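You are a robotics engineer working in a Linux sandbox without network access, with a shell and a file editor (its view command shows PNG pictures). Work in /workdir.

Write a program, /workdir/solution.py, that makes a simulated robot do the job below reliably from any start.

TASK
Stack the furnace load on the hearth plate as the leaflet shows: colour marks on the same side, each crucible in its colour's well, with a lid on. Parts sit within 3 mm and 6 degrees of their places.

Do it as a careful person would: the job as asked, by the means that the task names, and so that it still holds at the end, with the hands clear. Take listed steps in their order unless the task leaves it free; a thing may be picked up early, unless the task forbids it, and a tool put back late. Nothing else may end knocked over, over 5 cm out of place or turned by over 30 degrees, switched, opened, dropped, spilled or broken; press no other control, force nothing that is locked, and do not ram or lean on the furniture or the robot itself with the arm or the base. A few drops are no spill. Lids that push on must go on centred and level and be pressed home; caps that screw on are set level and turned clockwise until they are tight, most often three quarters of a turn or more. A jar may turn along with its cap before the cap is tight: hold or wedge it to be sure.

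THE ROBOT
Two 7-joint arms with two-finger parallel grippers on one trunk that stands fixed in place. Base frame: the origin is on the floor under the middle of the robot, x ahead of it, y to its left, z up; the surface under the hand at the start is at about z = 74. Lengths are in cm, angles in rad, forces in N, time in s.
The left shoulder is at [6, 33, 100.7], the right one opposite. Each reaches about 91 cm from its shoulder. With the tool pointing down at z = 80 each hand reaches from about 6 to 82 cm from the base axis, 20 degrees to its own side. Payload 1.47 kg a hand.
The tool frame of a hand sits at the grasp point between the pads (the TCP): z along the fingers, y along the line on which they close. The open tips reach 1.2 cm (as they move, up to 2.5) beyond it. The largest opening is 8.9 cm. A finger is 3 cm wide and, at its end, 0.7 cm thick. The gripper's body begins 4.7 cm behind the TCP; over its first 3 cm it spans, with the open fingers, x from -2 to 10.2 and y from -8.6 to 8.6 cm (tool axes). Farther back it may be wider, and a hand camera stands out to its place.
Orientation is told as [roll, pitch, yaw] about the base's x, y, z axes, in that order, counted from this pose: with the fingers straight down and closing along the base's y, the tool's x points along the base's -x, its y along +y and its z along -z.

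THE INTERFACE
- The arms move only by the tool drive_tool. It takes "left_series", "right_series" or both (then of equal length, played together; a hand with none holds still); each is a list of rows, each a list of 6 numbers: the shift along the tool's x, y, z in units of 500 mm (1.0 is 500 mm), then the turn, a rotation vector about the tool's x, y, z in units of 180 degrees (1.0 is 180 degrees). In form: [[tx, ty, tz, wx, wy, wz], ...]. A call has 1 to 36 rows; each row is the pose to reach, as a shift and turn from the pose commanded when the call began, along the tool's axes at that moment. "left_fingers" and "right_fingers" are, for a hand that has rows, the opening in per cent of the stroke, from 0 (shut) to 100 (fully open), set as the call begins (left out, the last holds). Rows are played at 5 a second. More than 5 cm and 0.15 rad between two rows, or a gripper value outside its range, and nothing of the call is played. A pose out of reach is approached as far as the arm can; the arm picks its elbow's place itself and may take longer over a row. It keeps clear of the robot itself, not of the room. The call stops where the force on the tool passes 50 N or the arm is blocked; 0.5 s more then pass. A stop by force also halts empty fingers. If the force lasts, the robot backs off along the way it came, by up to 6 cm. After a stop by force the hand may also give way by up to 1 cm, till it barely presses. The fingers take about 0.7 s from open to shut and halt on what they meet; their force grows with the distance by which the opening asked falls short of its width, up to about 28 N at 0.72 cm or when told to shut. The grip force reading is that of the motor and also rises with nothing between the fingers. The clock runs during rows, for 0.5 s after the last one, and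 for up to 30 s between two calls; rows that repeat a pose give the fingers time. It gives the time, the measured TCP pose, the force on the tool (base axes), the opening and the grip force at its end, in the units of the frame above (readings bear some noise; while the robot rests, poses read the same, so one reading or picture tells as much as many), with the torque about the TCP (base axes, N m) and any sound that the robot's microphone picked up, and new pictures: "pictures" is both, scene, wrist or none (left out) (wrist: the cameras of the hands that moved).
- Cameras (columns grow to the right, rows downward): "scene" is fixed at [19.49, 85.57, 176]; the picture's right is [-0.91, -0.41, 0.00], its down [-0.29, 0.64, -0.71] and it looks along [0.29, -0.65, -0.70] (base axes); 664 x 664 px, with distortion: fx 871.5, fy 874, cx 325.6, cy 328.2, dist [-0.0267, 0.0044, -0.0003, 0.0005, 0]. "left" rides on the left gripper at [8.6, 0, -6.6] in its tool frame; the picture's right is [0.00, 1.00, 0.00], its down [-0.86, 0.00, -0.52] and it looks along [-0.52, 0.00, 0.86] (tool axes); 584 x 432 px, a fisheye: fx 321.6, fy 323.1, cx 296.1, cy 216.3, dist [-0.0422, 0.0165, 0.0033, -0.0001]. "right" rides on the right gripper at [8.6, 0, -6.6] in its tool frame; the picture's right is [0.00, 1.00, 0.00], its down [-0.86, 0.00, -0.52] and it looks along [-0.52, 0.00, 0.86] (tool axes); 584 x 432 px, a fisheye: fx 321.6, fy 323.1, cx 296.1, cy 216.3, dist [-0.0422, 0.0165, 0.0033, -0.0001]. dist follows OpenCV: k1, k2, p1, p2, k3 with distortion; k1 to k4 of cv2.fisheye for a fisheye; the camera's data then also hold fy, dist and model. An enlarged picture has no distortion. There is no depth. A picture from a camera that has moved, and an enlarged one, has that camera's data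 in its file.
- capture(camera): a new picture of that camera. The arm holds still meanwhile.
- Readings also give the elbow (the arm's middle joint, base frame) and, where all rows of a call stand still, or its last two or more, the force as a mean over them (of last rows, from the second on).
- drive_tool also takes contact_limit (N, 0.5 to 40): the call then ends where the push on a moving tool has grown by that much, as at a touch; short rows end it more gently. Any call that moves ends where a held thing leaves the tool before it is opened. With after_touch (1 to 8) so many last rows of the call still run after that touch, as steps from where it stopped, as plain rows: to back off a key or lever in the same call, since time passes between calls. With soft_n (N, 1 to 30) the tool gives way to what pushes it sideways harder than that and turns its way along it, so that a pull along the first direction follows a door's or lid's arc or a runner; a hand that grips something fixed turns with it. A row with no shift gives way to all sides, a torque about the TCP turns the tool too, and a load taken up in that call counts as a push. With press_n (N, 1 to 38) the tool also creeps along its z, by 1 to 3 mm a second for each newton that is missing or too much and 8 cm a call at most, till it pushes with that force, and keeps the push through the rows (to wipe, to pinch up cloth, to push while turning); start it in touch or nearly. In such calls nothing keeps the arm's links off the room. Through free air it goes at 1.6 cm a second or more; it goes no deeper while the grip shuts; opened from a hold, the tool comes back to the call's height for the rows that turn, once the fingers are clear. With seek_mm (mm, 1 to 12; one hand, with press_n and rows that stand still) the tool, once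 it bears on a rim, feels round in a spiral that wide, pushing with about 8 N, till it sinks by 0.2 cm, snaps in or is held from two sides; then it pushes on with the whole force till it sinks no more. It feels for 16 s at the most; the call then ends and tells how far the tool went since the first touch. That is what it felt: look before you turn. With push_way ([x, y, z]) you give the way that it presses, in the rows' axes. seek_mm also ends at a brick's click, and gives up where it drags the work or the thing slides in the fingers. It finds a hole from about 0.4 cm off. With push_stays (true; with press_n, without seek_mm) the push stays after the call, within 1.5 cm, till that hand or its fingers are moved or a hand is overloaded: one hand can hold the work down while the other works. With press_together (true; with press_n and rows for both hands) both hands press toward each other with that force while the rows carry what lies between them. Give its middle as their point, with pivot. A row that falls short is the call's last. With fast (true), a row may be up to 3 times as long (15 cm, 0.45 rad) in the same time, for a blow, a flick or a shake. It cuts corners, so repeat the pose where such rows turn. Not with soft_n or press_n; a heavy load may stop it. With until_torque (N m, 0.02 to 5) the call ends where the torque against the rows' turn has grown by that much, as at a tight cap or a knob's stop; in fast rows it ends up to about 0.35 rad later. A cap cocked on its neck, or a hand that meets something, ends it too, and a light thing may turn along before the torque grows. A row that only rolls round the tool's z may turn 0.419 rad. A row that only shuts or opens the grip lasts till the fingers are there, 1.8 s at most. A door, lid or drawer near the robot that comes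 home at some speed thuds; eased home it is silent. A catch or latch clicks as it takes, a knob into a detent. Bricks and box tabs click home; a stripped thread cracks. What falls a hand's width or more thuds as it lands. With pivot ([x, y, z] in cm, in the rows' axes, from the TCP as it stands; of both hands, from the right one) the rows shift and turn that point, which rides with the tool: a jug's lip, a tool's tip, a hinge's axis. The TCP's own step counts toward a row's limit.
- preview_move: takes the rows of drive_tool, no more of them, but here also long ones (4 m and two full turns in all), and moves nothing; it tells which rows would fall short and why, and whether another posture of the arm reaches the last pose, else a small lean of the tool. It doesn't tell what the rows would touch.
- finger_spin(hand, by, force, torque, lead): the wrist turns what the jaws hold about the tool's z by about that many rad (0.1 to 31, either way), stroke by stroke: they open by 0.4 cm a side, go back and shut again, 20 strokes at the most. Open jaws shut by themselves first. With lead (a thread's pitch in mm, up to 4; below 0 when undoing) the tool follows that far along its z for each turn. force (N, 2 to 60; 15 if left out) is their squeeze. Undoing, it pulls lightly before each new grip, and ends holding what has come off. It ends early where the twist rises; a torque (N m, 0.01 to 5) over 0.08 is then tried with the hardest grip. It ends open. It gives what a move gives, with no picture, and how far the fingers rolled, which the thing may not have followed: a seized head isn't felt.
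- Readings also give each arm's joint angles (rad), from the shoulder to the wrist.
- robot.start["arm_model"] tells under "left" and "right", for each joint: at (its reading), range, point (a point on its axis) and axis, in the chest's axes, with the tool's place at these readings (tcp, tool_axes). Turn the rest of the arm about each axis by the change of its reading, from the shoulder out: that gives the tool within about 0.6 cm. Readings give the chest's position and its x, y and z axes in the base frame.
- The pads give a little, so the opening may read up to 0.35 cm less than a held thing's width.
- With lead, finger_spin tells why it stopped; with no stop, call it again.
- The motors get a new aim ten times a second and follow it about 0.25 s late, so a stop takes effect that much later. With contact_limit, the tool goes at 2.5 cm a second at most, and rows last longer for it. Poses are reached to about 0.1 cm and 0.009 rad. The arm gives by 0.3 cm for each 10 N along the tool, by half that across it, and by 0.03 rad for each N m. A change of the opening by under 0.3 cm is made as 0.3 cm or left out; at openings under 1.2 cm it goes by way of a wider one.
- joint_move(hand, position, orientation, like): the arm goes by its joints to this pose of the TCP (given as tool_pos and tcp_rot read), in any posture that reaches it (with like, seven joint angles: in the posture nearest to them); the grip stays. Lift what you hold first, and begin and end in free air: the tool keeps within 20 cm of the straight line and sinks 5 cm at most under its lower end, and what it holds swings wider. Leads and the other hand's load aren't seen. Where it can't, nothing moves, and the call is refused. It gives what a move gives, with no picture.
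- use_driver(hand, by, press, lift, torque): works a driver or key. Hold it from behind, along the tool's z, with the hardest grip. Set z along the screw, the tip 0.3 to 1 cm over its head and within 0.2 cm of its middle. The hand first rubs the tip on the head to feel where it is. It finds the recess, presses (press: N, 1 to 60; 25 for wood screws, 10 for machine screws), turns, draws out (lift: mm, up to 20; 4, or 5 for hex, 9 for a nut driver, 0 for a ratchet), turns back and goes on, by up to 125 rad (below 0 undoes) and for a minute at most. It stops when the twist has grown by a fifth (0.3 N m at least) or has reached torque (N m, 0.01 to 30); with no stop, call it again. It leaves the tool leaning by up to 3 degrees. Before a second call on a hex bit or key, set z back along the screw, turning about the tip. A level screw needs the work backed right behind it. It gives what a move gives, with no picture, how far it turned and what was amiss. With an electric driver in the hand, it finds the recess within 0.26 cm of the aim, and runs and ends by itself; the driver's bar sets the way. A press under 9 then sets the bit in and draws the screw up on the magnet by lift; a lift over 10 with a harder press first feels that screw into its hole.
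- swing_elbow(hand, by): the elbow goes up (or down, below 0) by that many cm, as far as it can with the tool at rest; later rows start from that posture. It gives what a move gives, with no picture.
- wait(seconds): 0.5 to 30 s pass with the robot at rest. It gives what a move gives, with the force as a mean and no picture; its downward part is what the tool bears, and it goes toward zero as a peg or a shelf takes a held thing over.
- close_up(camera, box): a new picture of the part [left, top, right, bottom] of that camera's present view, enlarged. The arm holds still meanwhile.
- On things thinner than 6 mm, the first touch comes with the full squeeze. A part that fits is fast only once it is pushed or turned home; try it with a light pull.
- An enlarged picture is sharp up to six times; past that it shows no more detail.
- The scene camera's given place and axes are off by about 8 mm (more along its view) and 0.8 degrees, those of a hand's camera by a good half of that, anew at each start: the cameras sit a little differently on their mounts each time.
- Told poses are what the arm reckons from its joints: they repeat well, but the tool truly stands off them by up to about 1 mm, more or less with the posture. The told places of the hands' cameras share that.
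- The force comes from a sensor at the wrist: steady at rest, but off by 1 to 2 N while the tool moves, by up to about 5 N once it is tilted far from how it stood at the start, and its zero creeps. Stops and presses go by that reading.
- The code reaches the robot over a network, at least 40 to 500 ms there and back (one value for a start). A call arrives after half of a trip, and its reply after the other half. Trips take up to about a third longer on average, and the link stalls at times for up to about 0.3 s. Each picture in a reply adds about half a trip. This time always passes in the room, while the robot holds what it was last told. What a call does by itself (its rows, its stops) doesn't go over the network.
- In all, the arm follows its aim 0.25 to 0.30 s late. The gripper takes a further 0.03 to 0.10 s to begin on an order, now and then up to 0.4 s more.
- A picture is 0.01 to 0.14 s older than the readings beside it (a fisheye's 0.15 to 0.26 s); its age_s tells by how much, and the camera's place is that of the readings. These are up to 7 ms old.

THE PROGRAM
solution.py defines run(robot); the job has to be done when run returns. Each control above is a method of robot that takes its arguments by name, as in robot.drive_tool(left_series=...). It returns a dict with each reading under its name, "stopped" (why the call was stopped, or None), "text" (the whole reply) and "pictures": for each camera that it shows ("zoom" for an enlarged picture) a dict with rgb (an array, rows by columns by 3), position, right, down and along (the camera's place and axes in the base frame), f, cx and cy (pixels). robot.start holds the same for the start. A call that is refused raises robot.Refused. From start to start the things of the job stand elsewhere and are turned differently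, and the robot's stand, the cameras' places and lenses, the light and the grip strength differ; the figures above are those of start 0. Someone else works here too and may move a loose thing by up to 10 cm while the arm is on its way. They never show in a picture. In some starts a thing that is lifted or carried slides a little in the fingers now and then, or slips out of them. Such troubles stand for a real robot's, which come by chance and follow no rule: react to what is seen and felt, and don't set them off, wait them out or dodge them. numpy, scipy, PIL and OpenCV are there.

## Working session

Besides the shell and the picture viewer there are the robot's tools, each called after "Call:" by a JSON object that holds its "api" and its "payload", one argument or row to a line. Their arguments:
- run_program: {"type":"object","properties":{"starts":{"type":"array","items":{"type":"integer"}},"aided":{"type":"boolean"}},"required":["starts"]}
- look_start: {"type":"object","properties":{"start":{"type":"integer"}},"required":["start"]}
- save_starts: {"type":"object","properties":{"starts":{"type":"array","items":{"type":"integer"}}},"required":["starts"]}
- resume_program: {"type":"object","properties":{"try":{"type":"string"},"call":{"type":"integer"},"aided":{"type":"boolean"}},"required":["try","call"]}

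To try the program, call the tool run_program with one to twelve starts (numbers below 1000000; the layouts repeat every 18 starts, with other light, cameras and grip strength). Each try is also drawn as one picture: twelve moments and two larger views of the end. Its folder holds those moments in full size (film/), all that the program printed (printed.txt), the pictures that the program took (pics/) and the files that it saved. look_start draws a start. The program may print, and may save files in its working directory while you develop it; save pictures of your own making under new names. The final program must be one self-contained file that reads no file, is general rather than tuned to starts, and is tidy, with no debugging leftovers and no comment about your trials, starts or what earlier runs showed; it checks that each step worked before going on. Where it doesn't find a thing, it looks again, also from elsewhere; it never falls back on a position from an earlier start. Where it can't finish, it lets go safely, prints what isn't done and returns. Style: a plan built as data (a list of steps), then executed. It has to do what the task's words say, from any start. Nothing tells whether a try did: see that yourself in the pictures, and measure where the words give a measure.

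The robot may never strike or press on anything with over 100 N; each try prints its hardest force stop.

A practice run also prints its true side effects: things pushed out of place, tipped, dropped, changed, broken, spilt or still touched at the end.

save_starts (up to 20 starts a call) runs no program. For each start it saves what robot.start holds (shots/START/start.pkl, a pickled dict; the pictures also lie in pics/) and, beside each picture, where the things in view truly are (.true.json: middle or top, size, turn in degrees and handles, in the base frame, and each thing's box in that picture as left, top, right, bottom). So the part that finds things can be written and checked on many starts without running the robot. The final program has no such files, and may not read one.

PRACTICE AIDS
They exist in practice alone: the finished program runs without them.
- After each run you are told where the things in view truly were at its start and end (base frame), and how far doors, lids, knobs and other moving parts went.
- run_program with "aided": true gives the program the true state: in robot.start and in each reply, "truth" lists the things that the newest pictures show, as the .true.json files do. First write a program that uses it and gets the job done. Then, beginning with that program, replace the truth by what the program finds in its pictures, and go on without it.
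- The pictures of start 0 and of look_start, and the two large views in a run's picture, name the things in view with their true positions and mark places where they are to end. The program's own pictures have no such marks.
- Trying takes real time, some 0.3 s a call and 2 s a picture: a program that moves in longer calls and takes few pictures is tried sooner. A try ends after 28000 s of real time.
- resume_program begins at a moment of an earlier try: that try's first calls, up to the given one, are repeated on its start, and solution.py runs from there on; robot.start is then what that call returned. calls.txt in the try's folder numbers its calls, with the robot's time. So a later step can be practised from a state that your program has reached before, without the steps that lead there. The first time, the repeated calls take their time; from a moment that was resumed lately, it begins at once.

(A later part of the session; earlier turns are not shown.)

View /workdir/runs/014_start1/film.png

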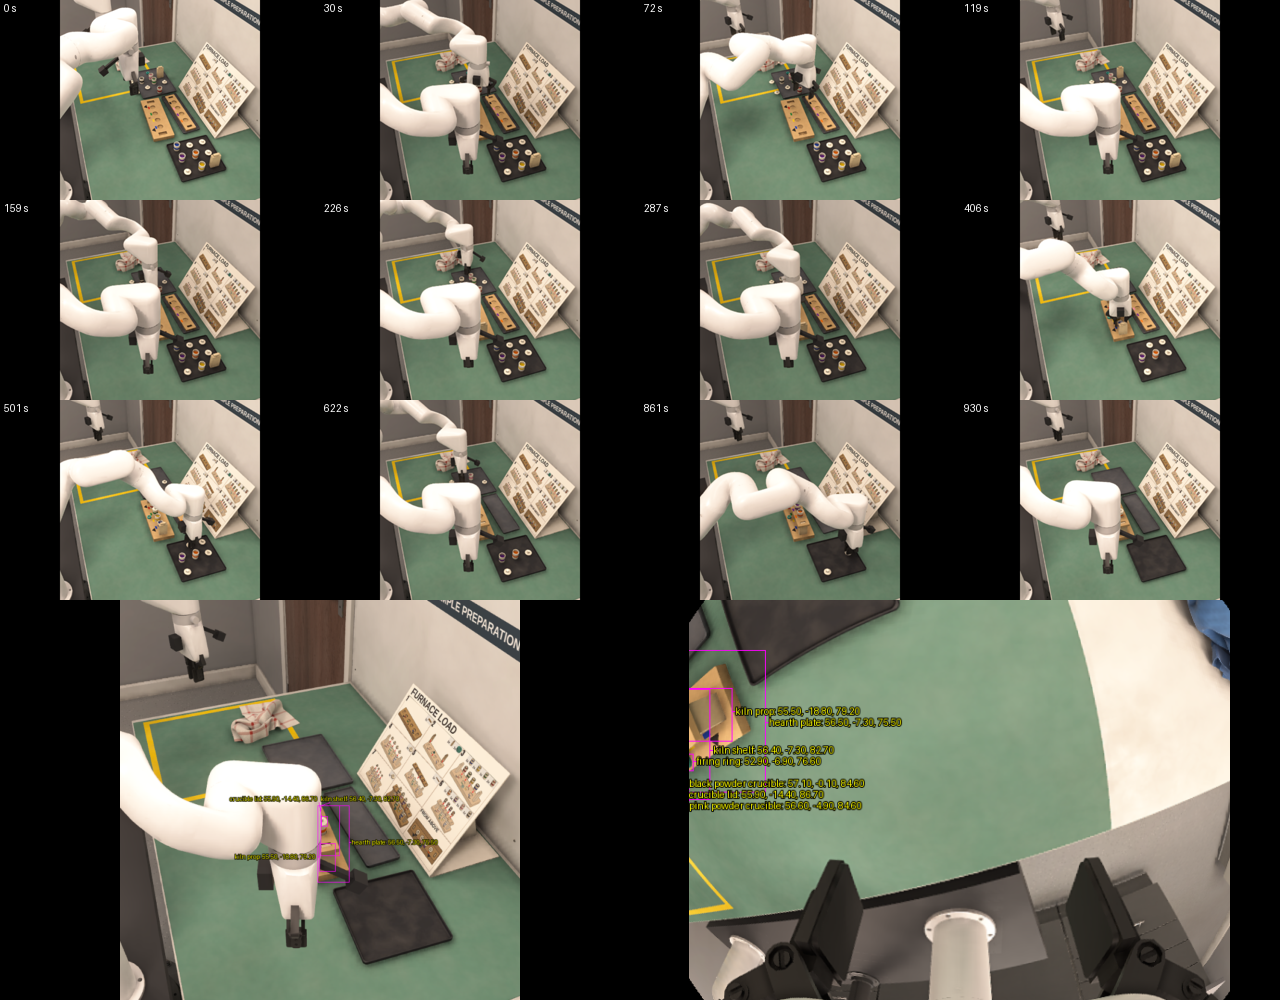

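Call:
{"api": "run_program", "payload": {
  "starts": [4,5,6,7,8,9,10,11,13,14,15,17]
}}

```text
start 4: the program ran to its end; ended at 761 s after 403 calls; force stops 0; side effects: none; picture: runs/015_start4/film.png
truly, at the start (base frame, cm): hearth plate middle [59.3, -4.4, 75.5], turned -89.0 degrees; kiln shelf middle [71.5, -3.0, 75.1], turned -90.0 degrees; kiln prop middle [71.6, 30.7, 78.4], turned -94.0 degrees; kiln prop middle [71.4, -37.0, 78.4], turned -90.0 degrees; firing ring middle [65.0, 36.9, 75.0], turned -90.0 degrees; red powder crucible middle [69.9, 16.6, 76.4], turned 116.0 degrees; crucible lid middle [53.8, 22.2, 75.3], turned -146.0 degrees; green powder crucible middle [58.8, 30.7, 76.4], turned -90.0 degrees; crucible lid middle [65.0, 17.9, 75.5], turned -90.0 degrees; yellow powder crucible middle [65.6, -37.0, 76.4], turned -90.0 degrees; crucible lid middle [71.2, 24.3, 75.5], turned -90.0 degrees; blue powder crucible middle [59.3, -24.3, 76.4], turned -90.0 degrees; crucible lid middle [59.9, 23.0, 75.5], turned -69.0 degrees; black powder crucible middle [65.1, 22.3, 76.4], turned -8.0 degrees; crucible lid middle [59.4, -37.1, 75.5], turned -90.0 degrees; pink powder crucible middle [53.6, 28.5, 76.0], turned -73.0 degrees
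truly, at the end (base frame, cm): hearth plate middle [59.3, -4.4, 75.5], turned -89.0 degrees; kiln shelf middle [59.3, -4.4, 82.7], turned -89.0 degrees; kiln prop middle [59.1, 7.2, 79.2], turned -89.0 degrees; kiln prop middle [59.6, -16.0, 79.2], turned -89.0 degrees; firing ring middle [55.7, -4.5, 76.6], turned -134.0 degrees; red powder crucible middle [59.1, 2.7, 77.5], turned 58.0 degrees; crucible lid middle [59.1, 2.7, 79.6], turned 170.0 degrees; green powder crucible middle [59.3, -2.0, 77.5], turned -149.0 degrees; crucible lid middle [59.3, 2.8, 86.7], turned -104.0 degrees; yellow powder crucible middle [59.4, -6.8, 77.5], turned -28.0 degrees; crucible lid middle [59.6, -11.5, 86.7], turned -120.0 degrees; blue powder crucible middle [59.4, -11.5, 77.5], turned -43.0 degrees; crucible lid middle [59.4, -2.0, 86.7], turned -113.0 degrees; black powder crucible middle [59.2, 2.8, 84.6], turned 52.0 degrees; crucible lid middle [59.4, -6.7, 86.7], turned -14.0 degrees; pink powder crucible middle [59.3, -2.0, 84.6], turned -129.0 degrees
purple crucible: the part is not between the fingers

start 5: the program ran to its end; ended at 833 s after 434 calls; force stops 0; side effects: none; picture: runs/015_start5/film.png
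truly, at the start (base frame, cm): hearth plate middle [57.4, 6.5, 75.5], turned -94.0 degrees; kiln shelf middle [70.1, 7.2, 75.1], turned -90.0 degrees; kiln prop middle [70.4, 40.2, 78.4], turned -89.0 degrees; kiln prop middle [70.8, -26.9, 78.4], turned -90.0 degrees; firing ring middle [64.5, 46.3, 75.0], turned -89.0 degrees; red powder crucible middle [71.2, 33.2, 76.4], turned 132.0 degrees; crucible lid middle [57.1, 32.9, 75.5], turned -172.0 degrees; green powder crucible middle [53.6, 25.6, 76.0], turned -122.0 degrees; crucible lid middle [64.9, 27.3, 75.5], turned -89.0 degrees; yellow powder crucible middle [65.0, -26.9, 76.4], turned -90.0 degrees; crucible lid middle [62.2, 39.1, 75.5], turned 149.0 degrees; blue powder crucible middle [58.8, -14.1, 76.4], turned -90.0 degrees; crucible lid middle [71.7, 26.8, 75.5], turned 78.0 degrees; black powder crucible middle [64.1, 33.4, 76.4], turned -72.0 degrees; crucible lid middle [58.8, -26.9, 75.5], turned -90.0 degrees; pink powder crucible middle [56.6, 40.1, 76.4], turned -122.0 degrees
truly, at the end (base frame, cm): hearth plate middle [57.2, 6.6, 75.5], turned -95.0 degrees; kiln shelf middle [57.2, 6.6, 82.7], turned -95.0 degrees; kiln prop middle [58.2, 18.1, 79.2], turned -95.0 degrees; kiln prop middle [56.4, -5.0, 79.2], turned -94.0 degrees; firing ring middle [53.7, 6.9, 76.6], turned -140.0 degrees; red powder crucible middle [57.8, 13.8, 77.5], turned 53.0 degrees; crucible lid middle [57.9, 13.7, 86.7], turned 170.0 degrees; green powder crucible middle [57.5, 9.0, 77.5], turned -66.0 degrees; crucible lid middle [57.9, 13.8, 79.6], turned -93.0 degrees; yellow powder crucible middle [57.0, 4.3, 77.5], turned 30.0 degrees; crucible lid middle [56.7, -0.6, 86.7], turned 84.0 degrees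; blue powder crucible middle [56.6, -0.5, 77.5], turned -34.0 degrees; crucible lid middle [57.5, 8.8, 86.7], turned -17.0 degrees; black powder crucible middle [57.9, 13.7, 84.6], turned -93.0 degrees; crucible lid middle [57.1, 4.2, 86.7], turned -18.0 degrees; pink powder crucible middle [57.4, 8.9, 84.6], turned 161.0 degrees
first prop: the part does not go into its place
first prop: the part does not go into its place
shelf: the part slipped out of the fingers

start 6: the program ran to its end; ended at 765 s after 393 calls; force stops 0; side effects: none; picture: runs/015_start6/film.png
truly, at the start (base frame, cm): hearth plate middle [57.9, 0.7, 75.5], turned -84.0 degrees; kiln shelf middle [71.5, 2.0, 75.1], turned -90.0 degrees; kiln prop middle [69.4, 35.3, 78.4], turned -149.0 degrees; kiln prop middle [69.9, -32.7, 78.4], turned -89.0 degrees; firing ring middle [65.0, 41.9, 75.0], turned -90.0 degrees; red powder crucible middle [65.0, 29.3, 76.4], turned -90.0 degrees; crucible lid middle [60.0, 30.3, 75.5], turned -73.0 degrees; green powder crucible middle [53.2, 28.3, 76.0], turned -158.0 degrees; crucible lid middle [59.4, 23.1, 75.5], turned -164.0 degrees; yellow powder crucible middle [64.1, -32.8, 76.4], turned -89.0 degrees; crucible lid middle [72.9, 26.6, 75.5], turned -163.0 degrees; blue powder crucible middle [57.6, -20.1, 76.4], turned -89.0 degrees; crucible lid middle [65.4, 23.5, 75.5], turned 75.0 degrees; black powder crucible middle [53.7, 33.8, 76.0], turned 126.0 degrees; crucible lid middle [57.9, -32.9, 75.5], turned -89.0 degrees; pink powder crucible middle [65.0, 35.7, 76.4], turned -90.0 degrees
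truly, at the end (base frame, cm): hearth plate middle [57.9, 0.7, 75.5], turned -84.0 degrees; kiln shelf middle [57.9, 0.7, 82.7], turned -84.0 degrees; kiln prop middle [56.6, 12.2, 79.2], turned 96.0 degrees; kiln prop middle [59.2, -10.9, 79.2], turned -84.0 degrees; firing ring middle [54.3, 0.3, 76.6], turned -129.0 degrees; red powder crucible middle [57.2, 7.8, 77.5], turned -158.0 degrees; crucible lid middle [57.2, 7.8, 86.7], turned -98.0 degrees; green powder crucible middle [57.6, 3.0, 77.5], turned 133.0 degrees; crucible lid middle [57.2, 7.8, 79.6], turned 158.0 degrees; yellow powder crucible middle [58.1, -1.7, 77.5], turned -25.0 degrees; crucible lid middle [57.6, 3.1, 86.7], turned 130.0 degrees; blue powder crucible middle [58.7, -6.4, 77.5], turned -21.0 degrees; crucible lid middle [57.6, 2.9, 79.6], turned 22.0 degrees; black powder crucible middle [57.2, 7.8, 84.6], turned 102.0 degrees; crucible lid middle [58.7, -6.5, 86.7], turned -22.0 degrees; pink powder crucible middle [57.6, 3.0, 84.6], turned -160.0 degrees

start 7: the program ran to its end; ended at 787 s after 403 calls; force stops 0; side effects: none; picture: runs/015_start7/film.png
truly, at the start (base frame, cm): hearth plate middle [61.2, -4.6, 75.5], turned -86.0 degrees; kiln shelf middle [75.1, -2.2, 75.1], turned -85.0 degrees; kiln prop middle [73.6, 29.6, 78.4], turned -2.0 degrees; kiln prop middle [75.8, -36.9, 78.4], turned -90.0 degrees; firing ring middle [70.0, 36.9, 75.0], turned -90.0 degrees; red powder crucible middle [70.0, 24.3, 76.4], turned -90.0 degrees; crucible lid middle [64.1, 26.3, 75.5], turned 91.0 degrees; green powder crucible middle [58.7, 24.8, 76.0], turned 103.0 degrees; crucible lid middle [68.6, 18.1, 75.5], turned -171.0 degrees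; yellow powder crucible middle [70.0, -36.9, 76.4], turned -90.0 degrees; crucible lid middle [69.8, 30.0, 75.5], turned -101.0 degrees; blue powder crucible middle [63.8, -24.1, 76.4], turned -90.0 degrees; crucible lid middle [76.2, 17.9, 75.5], turned -90.0 degrees; black powder crucible middle [65.0, 31.3, 76.4], turned -168.0 degrees; crucible lid middle [63.8, -36.9, 75.5], turned -90.0 degrees; pink powder crucible middle [58.7, 16.6, 76.0], turned -114.0 degrees
truly, at the end (base frame, cm): hearth plate middle [61.2, -4.6, 75.5], turned -86.0 degrees; kiln shelf middle [61.2, -4.6, 82.7], turned -86.0 degrees; kiln prop middle [60.4, 6.9, 79.2], turned -86.0 degrees; kiln prop middle [62.1, -16.2, 79.2], turned -86.0 degrees; firing ring middle [57.7, -4.9, 76.6], turned -132.0 degrees; red powder crucible middle [60.8, 2.6, 77.5], turned -149.0 degrees; crucible lid middle [60.7, 2.5, 86.7], turned 79.0 degrees; green powder crucible middle [61.1, -2.3, 77.5], turned 3.0 degrees; crucible lid middle [60.8, 2.6, 79.6], turned 148.0 degrees; yellow powder crucible middle [61.5, -7.0, 77.5], turned -145.0 degrees; crucible lid middle [61.2, -2.2, 86.7], turned -157.0 degrees; blue powder crucible middle [61.8, -11.8, 77.5], turned -14.0 degrees; crucible lid middle [61.8, -11.9, 86.7], turned -115.0 degrees; black powder crucible middle [60.7, 2.6, 84.6], turned 153.0 degrees; crucible lid middle [61.5, -6.9, 79.6], turned -26.0 degrees; pink powder crucible middle [61.1, -2.2, 84.6], turned -124.0 degrees
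firing ring: the part is not between the fingers
lid of the purple crucible: the right arm fell short

start 8: the program ran to its end; ended at 752 s after 399 calls; force stops 0; side effects: none; picture: runs/015_start8/film.png
truly, at the start (base frame, cm): hearth plate middle [55.8, -9.4, 75.5], turned -84.0 degrees; kiln shelf middle [69.7, -8.7, 75.1], turned -86.0 degrees; kiln prop middle [73.8, 21.4, 78.4], turned 163.0 degrees; kiln prop middle [71.2, -42.1, 78.4], turned -84.0 degrees; firing ring middle [65.6, 32.8, 75.0], turned -91.0 degrees; red powder crucible middle [53.6, 19.6, 76.0], turned 73.0 degrees; crucible lid middle [53.6, 26.3, 75.1], turned 65.0 degrees; green powder crucible middle [59.3, 26.7, 76.4], turned -91.0 degrees; crucible lid middle [65.2, 13.8, 75.5], turned -91.0 degrees; yellow powder crucible middle [65.4, -42.7, 76.4], turned -84.0 degrees; crucible lid middle [67.4, 21.7, 75.5], turned -1.0 degrees; blue powder crucible middle [57.9, -30.7, 76.4], turned -84.0 degrees; crucible lid middle [71.4, 13.7, 75.5], turned -91.0 degrees; black powder crucible middle [59.0, 18.6, 76.4], turned -23.0 degrees; crucible lid middle [59.2, -43.4, 75.5], turned -84.0 degrees; pink powder crucible middle [65.4, 26.6, 76.4], turned -91.0 degrees
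truly, at the end (base frame, cm): hearth plate middle [55.8, -9.4, 75.5], turned -84.0 degrees; kiln shelf middle [55.8, -9.4, 82.7], turned -84.0 degrees; kiln prop middle [54.7, 2.1, 79.2], turned 96.0 degrees; kiln prop middle [57.0, -21.0, 79.2], turned -84.0 degrees; firing ring middle [52.3, -9.7, 76.6], turned -175.0 degrees; red powder crucible middle [55.2, -2.3, 77.5], turned 18.0 degrees; crucible lid middle [55.6, -7.1, 86.7], turned 9.0 degrees; green powder crucible middle [55.6, -7.1, 77.5], turned 156.0 degrees; crucible lid middle [55.1, -2.3, 79.6], turned -131.0 degrees; yellow powder crucible middle [56.1, -11.8, 77.5], turned -123.0 degrees; crucible lid middle [55.2, -2.3, 86.7], turned 4.0 degrees; blue powder crucible middle [56.6, -16.5, 77.5], turned -2.0 degrees; crucible lid middle [55.7, -7.0, 79.6], turned -115.0 degrees; black powder crucible middle [55.1, -2.3, 84.6], turned -46.0 degrees; crucible lid middle [56.2, -11.7, 86.7], turned 12.0 degrees; pink powder crucible middle [55.6, -7.0, 84.6], turned -120.0 degrees
lid of the purple crucible: the part is not between the fingers

start 9: the program ran to its end; ended at 1806 s after 651 calls; force stops 0; side effects: none; picture: runs/015_start9/film.png
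truly, at the start (base frame, cm): hearth plate middle [58.1, -13.4, 75.5], turned -98.0 degrees; kiln shelf middle [71.5, -13.0, 75.1], turned -90.0 degrees; kiln prop middle [71.3, 20.4, 78.4], turned -89.0 degrees; kiln prop middle [70.8, -46.9, 78.4], turned -90.0 degrees; firing ring middle [65.4, 26.5, 75.0], turned -89.0 degrees; red powder crucible middle [71.8, 15.8, 76.4], turned 61.0 degrees; crucible lid middle [53.8, 21.0, 75.1], turned -117.0 degrees; green powder crucible middle [64.9, 7.8, 76.4], turned -121.0 degrees; crucible lid middle [65.5, 18.5, 75.5], turned 9.0 degrees; yellow powder crucible middle [65.0, -46.9, 76.4], turned -90.0 degrees; crucible lid middle [53.8, 10.1, 75.1], turned 93.0 degrees; blue powder crucible middle [58.8, -34.1, 76.4], turned -90.0 degrees; crucible lid middle [73.8, 6.0, 75.5], turned -33.0 degrees; black powder crucible middle [59.5, 7.4, 76.4], turned -89.0 degrees; crucible lid middle [58.8, -46.9, 75.5], turned -90.0 degrees; pink powder crucible middle [60.8, 15.0, 76.4], turned 119.0 degrees
truly, at the end (base frame, cm): hearth plate middle [58.1, -13.4, 75.5], turned -98.0 degrees; kiln shelf middle [58.1, -13.4, 82.7], turned -98.0 degrees; kiln prop middle [59.8, -2.0, 79.2], turned -98.0 degrees; kiln prop middle [56.5, -24.9, 79.2], turned -99.0 degrees; firing ring middle [54.6, -12.9, 76.6], turned -127.0 degrees; red powder crucible middle [59.2, -6.4, 77.5], turned -7.0 degrees; crucible lid middle [53.8, 21.0, 75.1], turned -117.0 degrees; green powder crucible middle [58.4, -11.0, 77.5], turned -97.0 degrees; crucible lid middle [65.5, 18.5, 75.5], turned 9.0 degrees; yellow powder crucible middle [57.8, -15.9, 77.5], turned -142.0 degrees; crucible lid middle [59.2, -6.4, 79.6], turned 115.0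 degrees; blue powder crucible middle [57.0, -20.5, 77.5], turned -25.0 degrees; crucible lid middle [73.8, 6.0, 75.5], turned -33.0 degrees; black powder crucible middle [59.2, -6.3, 84.6], turned -110.0 degrees; crucible lid middle [58.8, -46.9, 75.5], turned -90.0 degrees; pink powder crucible middle [60.7, 15.0, 76.4], turned 119.0 degrees
pink crucible: the part does not stay where it is
pink crucible: the part does not stay where it is
pink crucible: the part does not stay where it is
pink crucible: the part does not stay where it is
pink crucible: the part does not stay where it is
pink crucible: the part does not stay where it is
pink crucible: the part does not stay where it is
pink crucible: the part does not stay where it is
Not done: pink crucible, purple crucible, orange crucible, lid of the black crucible, lid of the pink crucible, lid of the purple crucible, lid of the orange crucible, inspect the upper tier, take the hands away

start 10: the program ran to its end; ended at 891 s after 473 calls; force stops 0; side effects: none; picture: runs/015_start10/film.png
truly, at the start (base frame, cm): hearth plate middle [59.8, -1.8, 75.5], turned 92.0 degrees; kiln shelf middle [71.5, -3.0, 75.1], turned -90.0 degrees; kiln prop middle [72.0, 31.7, 78.4], turned -109.0 degrees; kiln prop middle [70.2, -37.5, 78.4], turned -85.0 degrees; firing ring middle [65.0, 36.9, 75.0], turned -90.0 degrees; red powder crucible middle [72.5, 17.3, 76.4], turned -77.0 degrees; crucible lid middle [53.8, 28.9, 75.3], turned -134.0 degrees; green powder crucible middle [61.0, 30.4, 76.4], turned -20.0 degrees; crucible lid middle [65.0, 17.9, 75.5], turned -90.0 degrees; yellow powder crucible middle [64.4, -38.0, 76.4], turned -85.0 degrees; crucible lid middle [53.3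, 22.7, 75.1], turned 100.0 degrees; blue powder crucible middle [57.1, -25.8, 76.4], turned -85.0 degrees; crucible lid middle [58.5, 16.1, 75.6], turned -126.0 degrees; black powder crucible middle [69.7, 22.9, 76.4], turned -44.0 degrees; crucible lid middle [58.2, -38.6, 75.5], turned -85.0 degrees; pink powder crucible middle [59.4, 25.5, 76.4], turned -23.0 degrees
truly, at the end (base frame, cm): hearth plate middle [59.8, -1.8, 75.5], turned 92.0 degrees; kiln shelf middle [59.8, -1.8, 82.7], turned 92.0 degrees; kiln prop middle [59.5, 9.8, 79.2], turned -88.0 degrees; kiln prop middle [60.2, -13.4, 79.2], turned -88.0 degrees; firing ring middle [63.3, -1.7, 76.6], turned -98.0 degrees; red powder crucible middle [60.0, -9.0, 77.5], turned -121.0 degrees; crucible lid middle [59.8, 0.6, 86.7], turned 122.0 degrees; green powder crucible middle [59.9, -4.2, 77.5], turned -134.0 degrees; crucible lid middle [59.9, -4.2, 79.6], turned -148.0 degrees; yellow powder crucible middle [59.8, 0.6, 77.5], turned -23.0 degrees; crucible lid middle [59.8, 0.6, 79.6], turned 57.0 degrees; blue powder crucible middle [59.6, 5.3, 77.5], turned -100.0 degrees; crucible lid middle [59.7, 5.3, 79.6], turned 103.0 degrees; black powder crucible middle [60.2, -9.0, 84.6], turned -85.0 degrees; crucible lid middle [59.7, 5.5, 86.7], turned 69.0 degrees; pink powder crucible middle [59.9, -4.2, 84.6], turned -66.0 degrees
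second prop: the part slipped out of the fingers
blue crucible: the right arm fell short
blue crucible: the right arm fell short
blue crucible: the right arm fell short
blue crucible: the right arm fell short
orange crucible: the right arm fell short
orange crucible: the right arm fell short
lid of the orange crucible: the right arm fell short
lid of the orange crucible: the right arm fell short

start 11: the program ran to its end; ended at 816 s after 397 calls; force stops 0; side effects: none; picture: runs/015_start11/film.png
truly, at the start (base frame, cm): hearth plate middle [63.5, -8.3, 75.5], turned -88.0 degrees; kiln shelf middle [76.5, -8.0, 75.1], turned -90.0 degrees; kiln prop middle [71.4, 23.1, 78.4], turned -96.0 degrees; kiln prop middle [73.9, -40.7, 78.4], turned -89.0 degrees; firing ring middle [70.0, 31.9, 75.0], turned -90.0 degrees; red powder crucible middle [71.7, 18.0, 76.4], turned -161.0 degrees; crucible lid middle [66.5, 26.2, 75.5], turned -94.0 degrees; green powder crucible middle [77.4, 25.9, 76.4], turned -165.0 degrees; crucible lid middle [70.0, 12.9, 75.5], turned -90.0 degrees; yellow powder crucible middle [68.1, -40.8, 76.4], turned -89.0 degrees; crucible lid middle [76.2, 19.3, 75.5], turned -90.0 degrees; blue powder crucible middle [61.7, -28.1, 76.4], turned -89.0 degrees; crucible lid middle [76.2, 12.9, 75.5], turned -90.0 degrees; black powder crucible middle [63.8, 12.9, 76.4], turned -90.0 degrees; crucible lid middle [61.9, -40.9, 75.5], turned -89.0 degrees; pink powder crucible middle [58.5, 24.6, 76.0], turned -50.0 degrees
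truly, at the end (base frame, cm): hearth plate middle [63.5, -8.3, 75.5], turned -88.0 degrees; kiln shelf middle [63.6, -8.3, 82.7], turned -88.0 degrees; kiln prop middle [63.1, 3.3, 79.2], turned -88.0 degrees; kiln prop middle [64.0, -19.9, 79.2], turned -88.0 degrees; firing ring middle [60.0, -8.4, 76.6], turned -131.0 degrees; red powder crucible middle [63.3, -1.1, 77.5], turned 95.0 degrees; crucible lid middle [63.4, -1.1, 86.7], turned -108.0 degrees; green powder crucible middle [63.5, -5.9, 77.5], turned 93.0 degrees; crucible lid middle [63.3, -1.2, 79.6], turned -132.0 degrees; yellow powder crucible middle [63.6, -10.7, 77.5], turned -145.0 degrees; crucible lid middle [63.9, -15.5, 86.7], turned -118.0 degrees; blue powder crucible middle [63.8, -15.4, 77.5], turned -29.0 degrees; crucible lid middle [63.6, -10.8, 86.7], turned -116.0 degrees; black powder crucible middle [63.3, -1.1, 84.6], turned -104.0 degrees; crucible lid middle [63.5, -5.9, 86.7], turned -13.0 degrees; pink powder crucible middle [63.5, -5.9, 84.6], turned -112.0 degrees

start 13: the program ran to its end; ended at 793 s after 429 calls; force stops 0; side effects: none; picture: runs/015_start13/film.png
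truly, at the start (base frame, cm): hearth plate middle [62.6, -12.2, 75.5], turned -91.0 degrees; kiln shelf middle [76.5, -13.0, 75.1], turned -90.0 degrees; kiln prop middle [75.8, 20.7, 78.4], turned -90.0 degrees; kiln prop middle [74.2, -47.0, 78.4], turned -90.0 degrees; firing ring middle [70.0, 26.9, 75.0], turned -90.0 degrees; red powder crucible middle [75.9, 16.4, 76.4], turned -156.0 degrees; crucible lid middle [63.8, 14.3, 75.5], turned -90.0 degrees; green powder crucible middle [61.7, 19.5, 76.4], turned -162.0 degrees; crucible lid middle [72.0, 6.2, 75.6], turned 34.0 degrees; yellow powder crucible middle [68.4, -47.0, 76.4], turned -90.0 degrees; crucible lid middle [78.1, 7.3, 75.5], turned 174.0 degrees; blue powder crucible middle [62.2, -34.2, 76.4], turned -90.0 degrees; crucible lid middle [58.8, 11.9, 75.3], turned 143.0 degrees; black powder crucible middle [63.8, 7.9, 76.4], turned -90.0 degrees; crucible lid middle [62.2, -47.0, 75.5], turned -90.0 degrees; pink powder crucible middle [70.0, 20.7, 76.4], turned -90.0 degrees
truly, at the end (base frame, cm): hearth plate middle [62.6, -12.2, 75.5], turned -91.0 degrees; kiln shelf middle [62.7, -12.2, 82.7], turned -91.0 degrees; kiln prop middle [62.9, -0.7, 79.2], turned -91.0 degrees; kiln prop middle [62.5, -23.8, 79.2], turned -91.0 degrees; firing ring middle [59.1, -12.1, 76.6], turned -142.0 degrees; red powder crucible middle [62.8, -5.0, 77.5], turned 129.0 degrees; crucible lid middle [62.8, -14.6, 86.7], turned -121.0 degrees; green powder crucible middle [62.7, -9.9, 77.5], turned -148.0 degrees; crucible lid middle [62.8, -9.8, 86.7], turned 40.0 degrees; yellow powder crucible middle [62.6, -14.6, 77.5], turned -63.0 degrees; crucible lid middle [62.7, -19.4, 86.7], turned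 143.0 degrees; blue powder crucible middle [62.6, -19.4, 77.5], turned -7.0 degrees; crucible lid middle [62.9, -5.0, 79.6], turned 70.0 degrees; black powder crucible middle [62.9, -5.1, 84.6], turned -89.0 degrees; crucible lid middle [62.9, -5.1, 86.7], turned -61.0 degrees; pink powder crucible middle [62.8, -9.9, 84.6], turned -148.0 degrees
yellow crucible: the part is not between the fingers
lid of the orange crucible: the part cannot be placed as it is held
lid of the orange crucible: the part cannot be placed as it is held

start 14: the program ran to its end; ended at 768 s after 394 calls; force stops 0; side effects: none; picture: runs/015_start14/film.png
truly, at the start (base frame, cm): hearth plate middle [57.8, 5.9, 75.5], turned -98.0 degrees; kiln shelf middle [71.5, 7.0, 75.1], turned -90.0 degrees; kiln prop middle [69.5, 39.0, 78.4], turned 157.0 degrees; kiln prop middle [69.9, -27.8, 78.4], turned -94.0 degrees; firing ring middle [65.0, 46.9, 75.0], turned -90.0 degrees; red powder crucible middle [65.0, 34.3, 76.4], turned -90.0 degrees; crucible lid middle [58.8, 34.3, 75.5], turned -90.0 degrees; green powder crucible middle [58.8, 40.7, 76.4], turned -90.0 degrees; crucible lid middle [70.3, 32.7, 75.5], turned -53.0 degrees; yellow powder crucible middle [64.1, -27.4, 76.4], turned -94.0 degrees; crucible lid middle [53.8, 26.3, 75.3], turned 146.0 degrees; blue powder crucible middle [58.7, -14.3, 76.4], turned -94.0 degrees; crucible lid middle [71.2, 27.9, 75.5], turned -90.0 degrees; black powder crucible middle [64.2, 28.7, 76.4], turned -70.0 degrees; crucible lid middle [57.9, -27.0, 75.5], turned -94.0 degrees; pink powder crucible middle [65.0, 40.7, 76.4], turned -90.0 degrees
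truly, at the end (base frame, cm): hearth plate middle [57.8, 5.9, 75.5], turned -98.0 degrees; kiln shelf middle [57.9, 5.9, 82.7], turned -98.0 degrees; kiln prop middle [59.5, 17.4, 79.2], turned 82.0 degrees; kiln prop middle [56.3, -5.5, 79.2], turned -98.0 degrees; firing ring middle [54.3, 6.4, 76.6], turned -142.0 degrees; red powder crucible middle [58.8, 13.0, 77.5], turned 157.0 degrees; crucible lid middle [59.0, 13.0, 86.7], turned -113.0 degrees; green powder crucible middle [58.2, 8.3, 77.5], turned -38.0 degrees; crucible lid middle [56.9, -1.2, 86.7], turned -121.0 degrees; yellow powder crucible middle [57.5, 3.6, 77.5], turned 21.0 degrees; crucible lid middle [58.9, 13.0, 79.6], turned 154.0 degrees; blue powder crucible middle [56.9, -1.2, 77.5], turned -57.0 degrees; crucible lid middle [58.2, 8.2, 86.7], turned 173.0 degrees; black powder crucible middle [58.9, 13.0, 84.6], turned -94.0 degrees; crucible lid middle [57.6, 3.5, 86.7], turned -27.0 degrees; pink powder crucible middle [58.2, 8.2, 84.6], turned -157.0 degrees

start 15: the program ran to its end; ended at 859 s after 417 calls; force stops 0; side effects: none; picture: runs/015_start15/film.png
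truly, at the start (base frame, cm): hearth plate middle [56.2, -7.2, 75.5], turned -85.0 degrees; kiln shelf middle [71.5, -8.0, 75.1], turned -90.0 degrees; kiln prop middle [70.9, 25.5, 78.4], turned -90.0 degrees; kiln prop middle [70.0, -40.8, 78.4], turned -91.0 degrees; firing ring middle [65.1, 31.7, 75.0], turned -90.0 degrees; red powder crucible middle [63.5, 18.7, 76.4], turned 20.0 degrees; crucible lid middle [65.7, 26.4, 75.5], turned -10.0 degrees; green powder crucible middle [58.9, 25.6, 76.4], turned -90.0 degrees; crucible lid middle [65.0, 12.7, 75.5], turned -90.0 degrees; yellow powder crucible middle [64.2, -40.7, 76.4], turned -91.0 degrees; crucible lid middle [70.1, 21.6, 75.5], turned -166.0 degrees; blue powder crucible middle [58.2, -27.8, 76.4], turned -91.0 degrees; crucible lid middle [73.5, 10.8, 75.6], turned 134.0 degrees; black powder crucible middle [53.3, 25.2, 76.0], turned 28.0 degrees; crucible lid middle [58.0, -40.6, 75.5], turned -91.0 degrees; pink powder crucible middle [58.1, 13.0, 76.4], turned 54.0 degrees
truly, at the end (base frame, cm): hearth plate middle [56.2, -7.2, 75.5], turned -85.0 degrees; kiln shelf middle [56.2, -7.1, 82.7], turned -85.0 degrees; kiln prop middle [55.3, 4.4, 79.2], turned -85.0 degrees; kiln prop middle [57.1, -18.8, 79.2], turned -85.0 degrees; firing ring middle [52.6, -7.4, 76.6], turned -99.0 degrees; red powder crucible middle [55.6, -0.1, 77.5], turned -36.0 degrees; crucible lid middle [56.0, -4.8, 86.7], turned -82.0 degrees; green powder crucible middle [56.0, -4.8, 77.5], turned 168.0 degrees; crucible lid middle [55.7, -0.1, 79.6], turned -130.0 degrees; yellow powder crucible middle [56.4, -9.6, 77.5], turned -133.0 degrees; crucible lid middle [55.6, -0.1, 86.7], turned -177.0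 degrees; blue powder crucible middle [56.8, -14.3, 77.5], turned -12.0 degrees; crucible lid middle [56.9, -14.3, 86.7], turned 81.0 degrees; black powder crucible middle [55.6, 0.0, 84.6], turned 1.0 degrees; crucible lid middle [56.4, -9.5, 86.7], turned -11.0 degrees; pink powder crucible middle [56.0, -4.8, 84.6], turned 45.0 degrees
lid of the orange crucible: the part cannot be placed as it is held
lid of the orange crucible: the part cannot be placed as it is held
lid of the orange crucible: the part is not between the fingers

start 17: the program ran to its end; ended at 1376 s after 562 calls; force stops 0; side effects: none; picture: runs/015_start17/film.png
truly, at the start (base frame, cm): hearth plate middle [62.8, 2.1, 75.5], turned -83.0 degrees; kiln shelf middle [76.5, 2.0, 75.1], turned -90.0 degrees; kiln prop middle [75.8, 35.7, 78.4], turned -90.0 degrees; kiln prop middle [74.1, -32.3, 78.4], turned -97.0 degrees; firing ring middle [70.0, 41.9, 75.0], turned -90.0 degrees; red powder crucible middle [58.6, 23.8, 76.0], turned 101.0 degrees; crucible lid middle [64.7, 28.1, 75.5], turned -112.0 degrees; green powder crucible middle [64.7, 33.7, 76.4], turned -37.0 degrees; crucible lid middle [58.8, 33.8, 75.3], turned 12.0 degrees; yellow powder crucible middle [68.3, -31.6, 76.4], turned -97.0 degrees; crucible lid middle [74.4, 29.5, 75.5], turned -77.0 degrees; blue powder crucible middle [63.7, -18.1, 76.4], turned -97.0 degrees; crucible lid middle [72.2, 21.5, 75.5], turned 96.0 degrees; black powder crucible middle [66.0, 22.6, 76.4], turned -23.0 degrees; crucible lid middle [62.2, -30.8, 75.5], turned -97.0 degrees; pink powder crucible middle [70.0, 35.7, 76.4], turned -90.0 degrees
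truly, at the end (base frame, cm): hearth plate middle [62.9, 2.1, 75.5], turned -83.0 degrees; kiln shelf middle [62.9, 2.0, 82.7], turned -83.0 degrees; kiln prop middle [61.5, 13.5, 79.2], turned -83.0 degrees; kiln prop middle [64.3, -9.5, 79.2], turned -83.0 degrees; firing ring middle [59.3, 1.7, 76.6], turned -114.0 degrees; red powder crucible middle [62.0, 9.2, 77.5], turned 45.0 degrees; crucible lid middle [63.2, -0.3, 79.6], turned -122.0 degrees; green powder crucible middle [62.5, 4.5, 77.5], turned -148.0 degrees; crucible lid middle [62.6, 4.4, 86.7], turned -90.0 degrees; yellow powder crucible middle [63.1, -0.3, 77.5], turned -154.0 degrees; crucible lid middle [62.1, 9.0, 86.7], turned -85.0 degrees; blue powder crucible middle [63.8, -5.0, 77.5], turned -47.0 degrees; crucible lid middle [62.1, 9.2, 79.6], turned 119.0 degrees; black powder crucible middle [62.1, 9.1, 84.6], turned -47.0 degrees; crucible lid middle [63.9, -5.1, 86.7], turned -59.0 degrees; pink powder crucible middle [62.6, 4.4, 84.6], turned -144.0 degrees
second prop: the part does not stay where it is
lid of the orange crucible: the fingers did not close on the part
```

```bash
cd /workdir; f=runs/015_start9/out.txt; n=$(grep -n 'STEP pink' $f | head -1 | cut -d: -f1); sed -n "$n,$((n+24))p" $f | cut -c1-220; echo ------17; f=runs/015_start17/out.txt; n=$(grep -n 'STEP second prop' $f | head -1 | cut -d: -f1); sed -n "$n,$((n+24))p" $f | cut -c1-220; grep -c refresh runs/015_*/out.txt; grep cpu runs/015_*/out.txt
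```

```text
 498.2 == STEP pink crucible
 498.2   grasp right [60.44 15.31 74.59|0.6 0.0 0.0] tool [ 46. -10.   0.] w 2.7 cost 2.4
 510.1   v82 refresh gone new lid(55.9,40.1,t0)
 510.1   grasp right [60.71 15.11 74.57|0.9 0.0 0.0] tool [ 46. -10.   0.] w 2.7 cost 2.4
 530.5   grasp right [60.71 15.10 74.56|0.6 -0.0 0.0] tool [ 46. -10.   0.] w 2.7 cost 2.4
 550.5   grasp right [60.73 15.09 74.57|1.8 0.0 0.0] tool [ 47. -10.   0.] w 2.7 cost 2.4
 570.1   grasp right [60.74 15.08 74.57|3.2 0.0 0.0] tool [ 48. -10.   0.] w 2.7 cost 2.4
 590.7   grasp right [60.73 15.07 74.57|4.5 0.0 0.0] tool [ 34. -10.   0.] w 2.7 cost 2.4
 610.6   grasp right [60.68 15.15 74.56|4.0 0.0 0.0] tool [ 34. -10.   0.] w 2.7 cost 2.4
 629.9   grasp right [60.74 15.11 74.56|3.0 0.0 0.0] tool [ 48. -10.   0.] w 2.7 cost 2.4
 642.1 !! put the part does not stay where it is
 642.1 == STEP pink crucible
 651.4   grasp right [60.71 15.12 74.56|4.3 0.0 0.0] tool [ 34. -10.   0.] w 2.7 cost 2.4
 672.9   grasp right [60.69 15.04 74.57|3.2 0.0 0.0] tool [ 48. -10.   0.] w 2.7 cost 2.4
 694.6   grasp right [60.73 15.04 74.57|1.4 0.0 0.0] tool [ 46. -10.   0.] w 2.7 cost 2.4
 715.5   grasp right [60.75 15.08 74.57|1.3 0.0 0.0] tool [ 46. -10.   0.] w 2.7 cost 2.4
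 736.5   grasp right [60.72 15.09 74.57|2.3 0.0 0.0] tool [ 47. -10.   0.] w 2.7 cost 2.4
 757.5   grasp right [60.77 15.12 74.57|3.1 0.0 0.0] tool [ 48. -10.   0.] w 2.7 cost 2.4
 778.4   grasp right [60.73 15.04 74.56|4.5 0.0 0.0] tool [ 35. -10.   0.] w 2.7 cost 2.4
 800.4   grasp right [60.72 15.03 74.57|3.8 0.0 0.0] tool [ 34. -10.   0.] w 2.7 cost 2.4
 813.3 !! put the part does not stay where it is
 813.3 == STEP pink crucible
 822.6   grasp right [60.73 15.08 74.56|2.5 0.0 0.0] tool [ 47. -10.   0.] w 2.7 cost 2.4
 842.3   grasp right [60.74 15.09 74.56|3.3 0.0 0.0] tool [ 48. -10.   0.] w 2.7 cost 2.4
 862.8   grasp right [60.70 15.06 74.57|5.2 -0.0 0.0] tool [ 35. -10.   0.] w 2.7 cost 2.4
------17
 140.9 == STEP second prop
 157.5   v22 refresh gone new prop(58.1,28.9,t0)
 157.5   grasp left [58.07 28.89 74.57|90.6 0.0 0.0] tool [  1. -10.  -0.] w 1.6 cost 3.6
 166.0   v23 refresh gone green(65.1,34.0,t7) prop(58.1,28.9,t0) new green(64.7,33.7,t0)
 188.5   v26 refresh gone new prop(57.6,28.9,t0)
 188.5   grasp left [57.58 28.88 74.57|90.3 -0.0 -0.0] tool [  0. -10.   0.] w 1.6 cost 3.6
 195.4   v27 refresh gone black(66.3,22.3,t7) green(65.1,34.0,t6) prop(57.6,28.9,t0) new green(64.7,33.7,t0) black(66.0,22.5,t0)
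 224.7   v30 refresh gone new prop(58.0,28.9,t0)
 224.7   grasp left [58.00 28.87 74.57|90.5 -0.0 0.0] tool [  0. -10.   0.] w 1.6 cost 3.6
 233.7   v31 refresh gone green(65.1,34.0,t7) prop(58.0,28.9,t0) new green(64.7,33.7,t0)
 260.3   v34 refresh gone new prop(57.5,28.9,t0)
 260.3   grasp left [57.45 28.91 74.16|90.2 -0.0 0.0] tool [  0. -10.   0.] w 1.6 cost 3.6
 271.2   v35 refresh gone green(64.9,34.1,t6) prop(57.5,28.9,t0) new green(64.7,33.8,t0)
 301.1   v38 refresh gone new prop(57.6,28.9,t0)
 301.1   grasp left [57.59 28.86 74.57|90.4 -0.0 0.0] tool [  0. -10.   0.] w 1.6 cost 3.6
 310.0   v39 refresh gone green(65.1,34.0,t7) prop(57.6,28.9,t0) new green(64.7,33.7,t0)
 337.2   v42 refresh gone new prop(57.5,28.9,t0)
 337.2   grasp left [57.51 28.87 74.56|90.1 -0.0 0.0] tool [  0. -10.   0.] w 1.6 cost 3.6
 345.3   v43 refresh gone black(66.3,22.2,t7) green(65.0,34.1,t6) prop(57.5,28.9,t0) new green(64.7,33.7,t0) black(66.0,22.6,t0)
 373.6   v46 refresh gone new prop(57.6,28.9,t0)
 373.6   grasp left [57.56 28.87 74.56|90.2 -0.0 0.0] tool [  0. -10.   0.] w 1.6 cost 3.6
 382.4   v47 refresh gone green(65.1,34.0,t7) prop(57.6,28.9,t0) new green(64.7,33.7,t0)
 407.2   v50 refresh gone new prop(57.7,28.8,t0)
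 407.2   grasp left [57.68 28.84 74.56|90.0 -0.0 0.0] tool [ -0. -10.   0.] w 1.6 cost 3.6
 415.2   v51 refresh gone black(66.3,22.1,t8) green(65.0,33.9,t7) prop(57.7,28.8,t0) new green(64.7,33.7,t0) black(66.0,22.5,t0)
runs/015_start10/out.txt:7
runs/015_start11/out.txt:4
runs/015_start13/out.txt:8
runs/015_start14/out.txt:3
runs/015_start15/out.txt:5
runs/015_start17/out.txt:41
runs/015_start4/out.txt:4
runs/015_start5/out.txt:4
runs/015_start6/out.txt:6
runs/015_start7/out.txt:8
runs/015_start8/out.txt:8
runs/015_start9/out.txt:4
runs/015_start10/out.txt: 891.2 cpu 137.238235866
runs/015_start11/out.txt: 816.2 cpu 103.03640913800001
runs/015_start13/out.txt: 792.9 cpu 123.45487543200001
runs/015_start14/out.txt: 768.4 cpu 104.445846083
runs/015_start15/out.txt: 858.6 cpu 116.75292574199999
runs/015_start17/out.txt:1376.2 cpu 476.788297078
runs/015_start4/out.txt: 760.5 cpu 126.34718187
runs/015_start5/out.txt: 833.0 cpu 117.197220762
runs/015_start6/out.txt: 764.8 cpu 110.083412257
runs/015_start7/out.txt: 786.8 cpu 111.468544064
runs/015_start8/out.txt: 751.5 cpu 118.982545017
runs/015_start9/out.txt:1805.8 cpu 458.853276793
```

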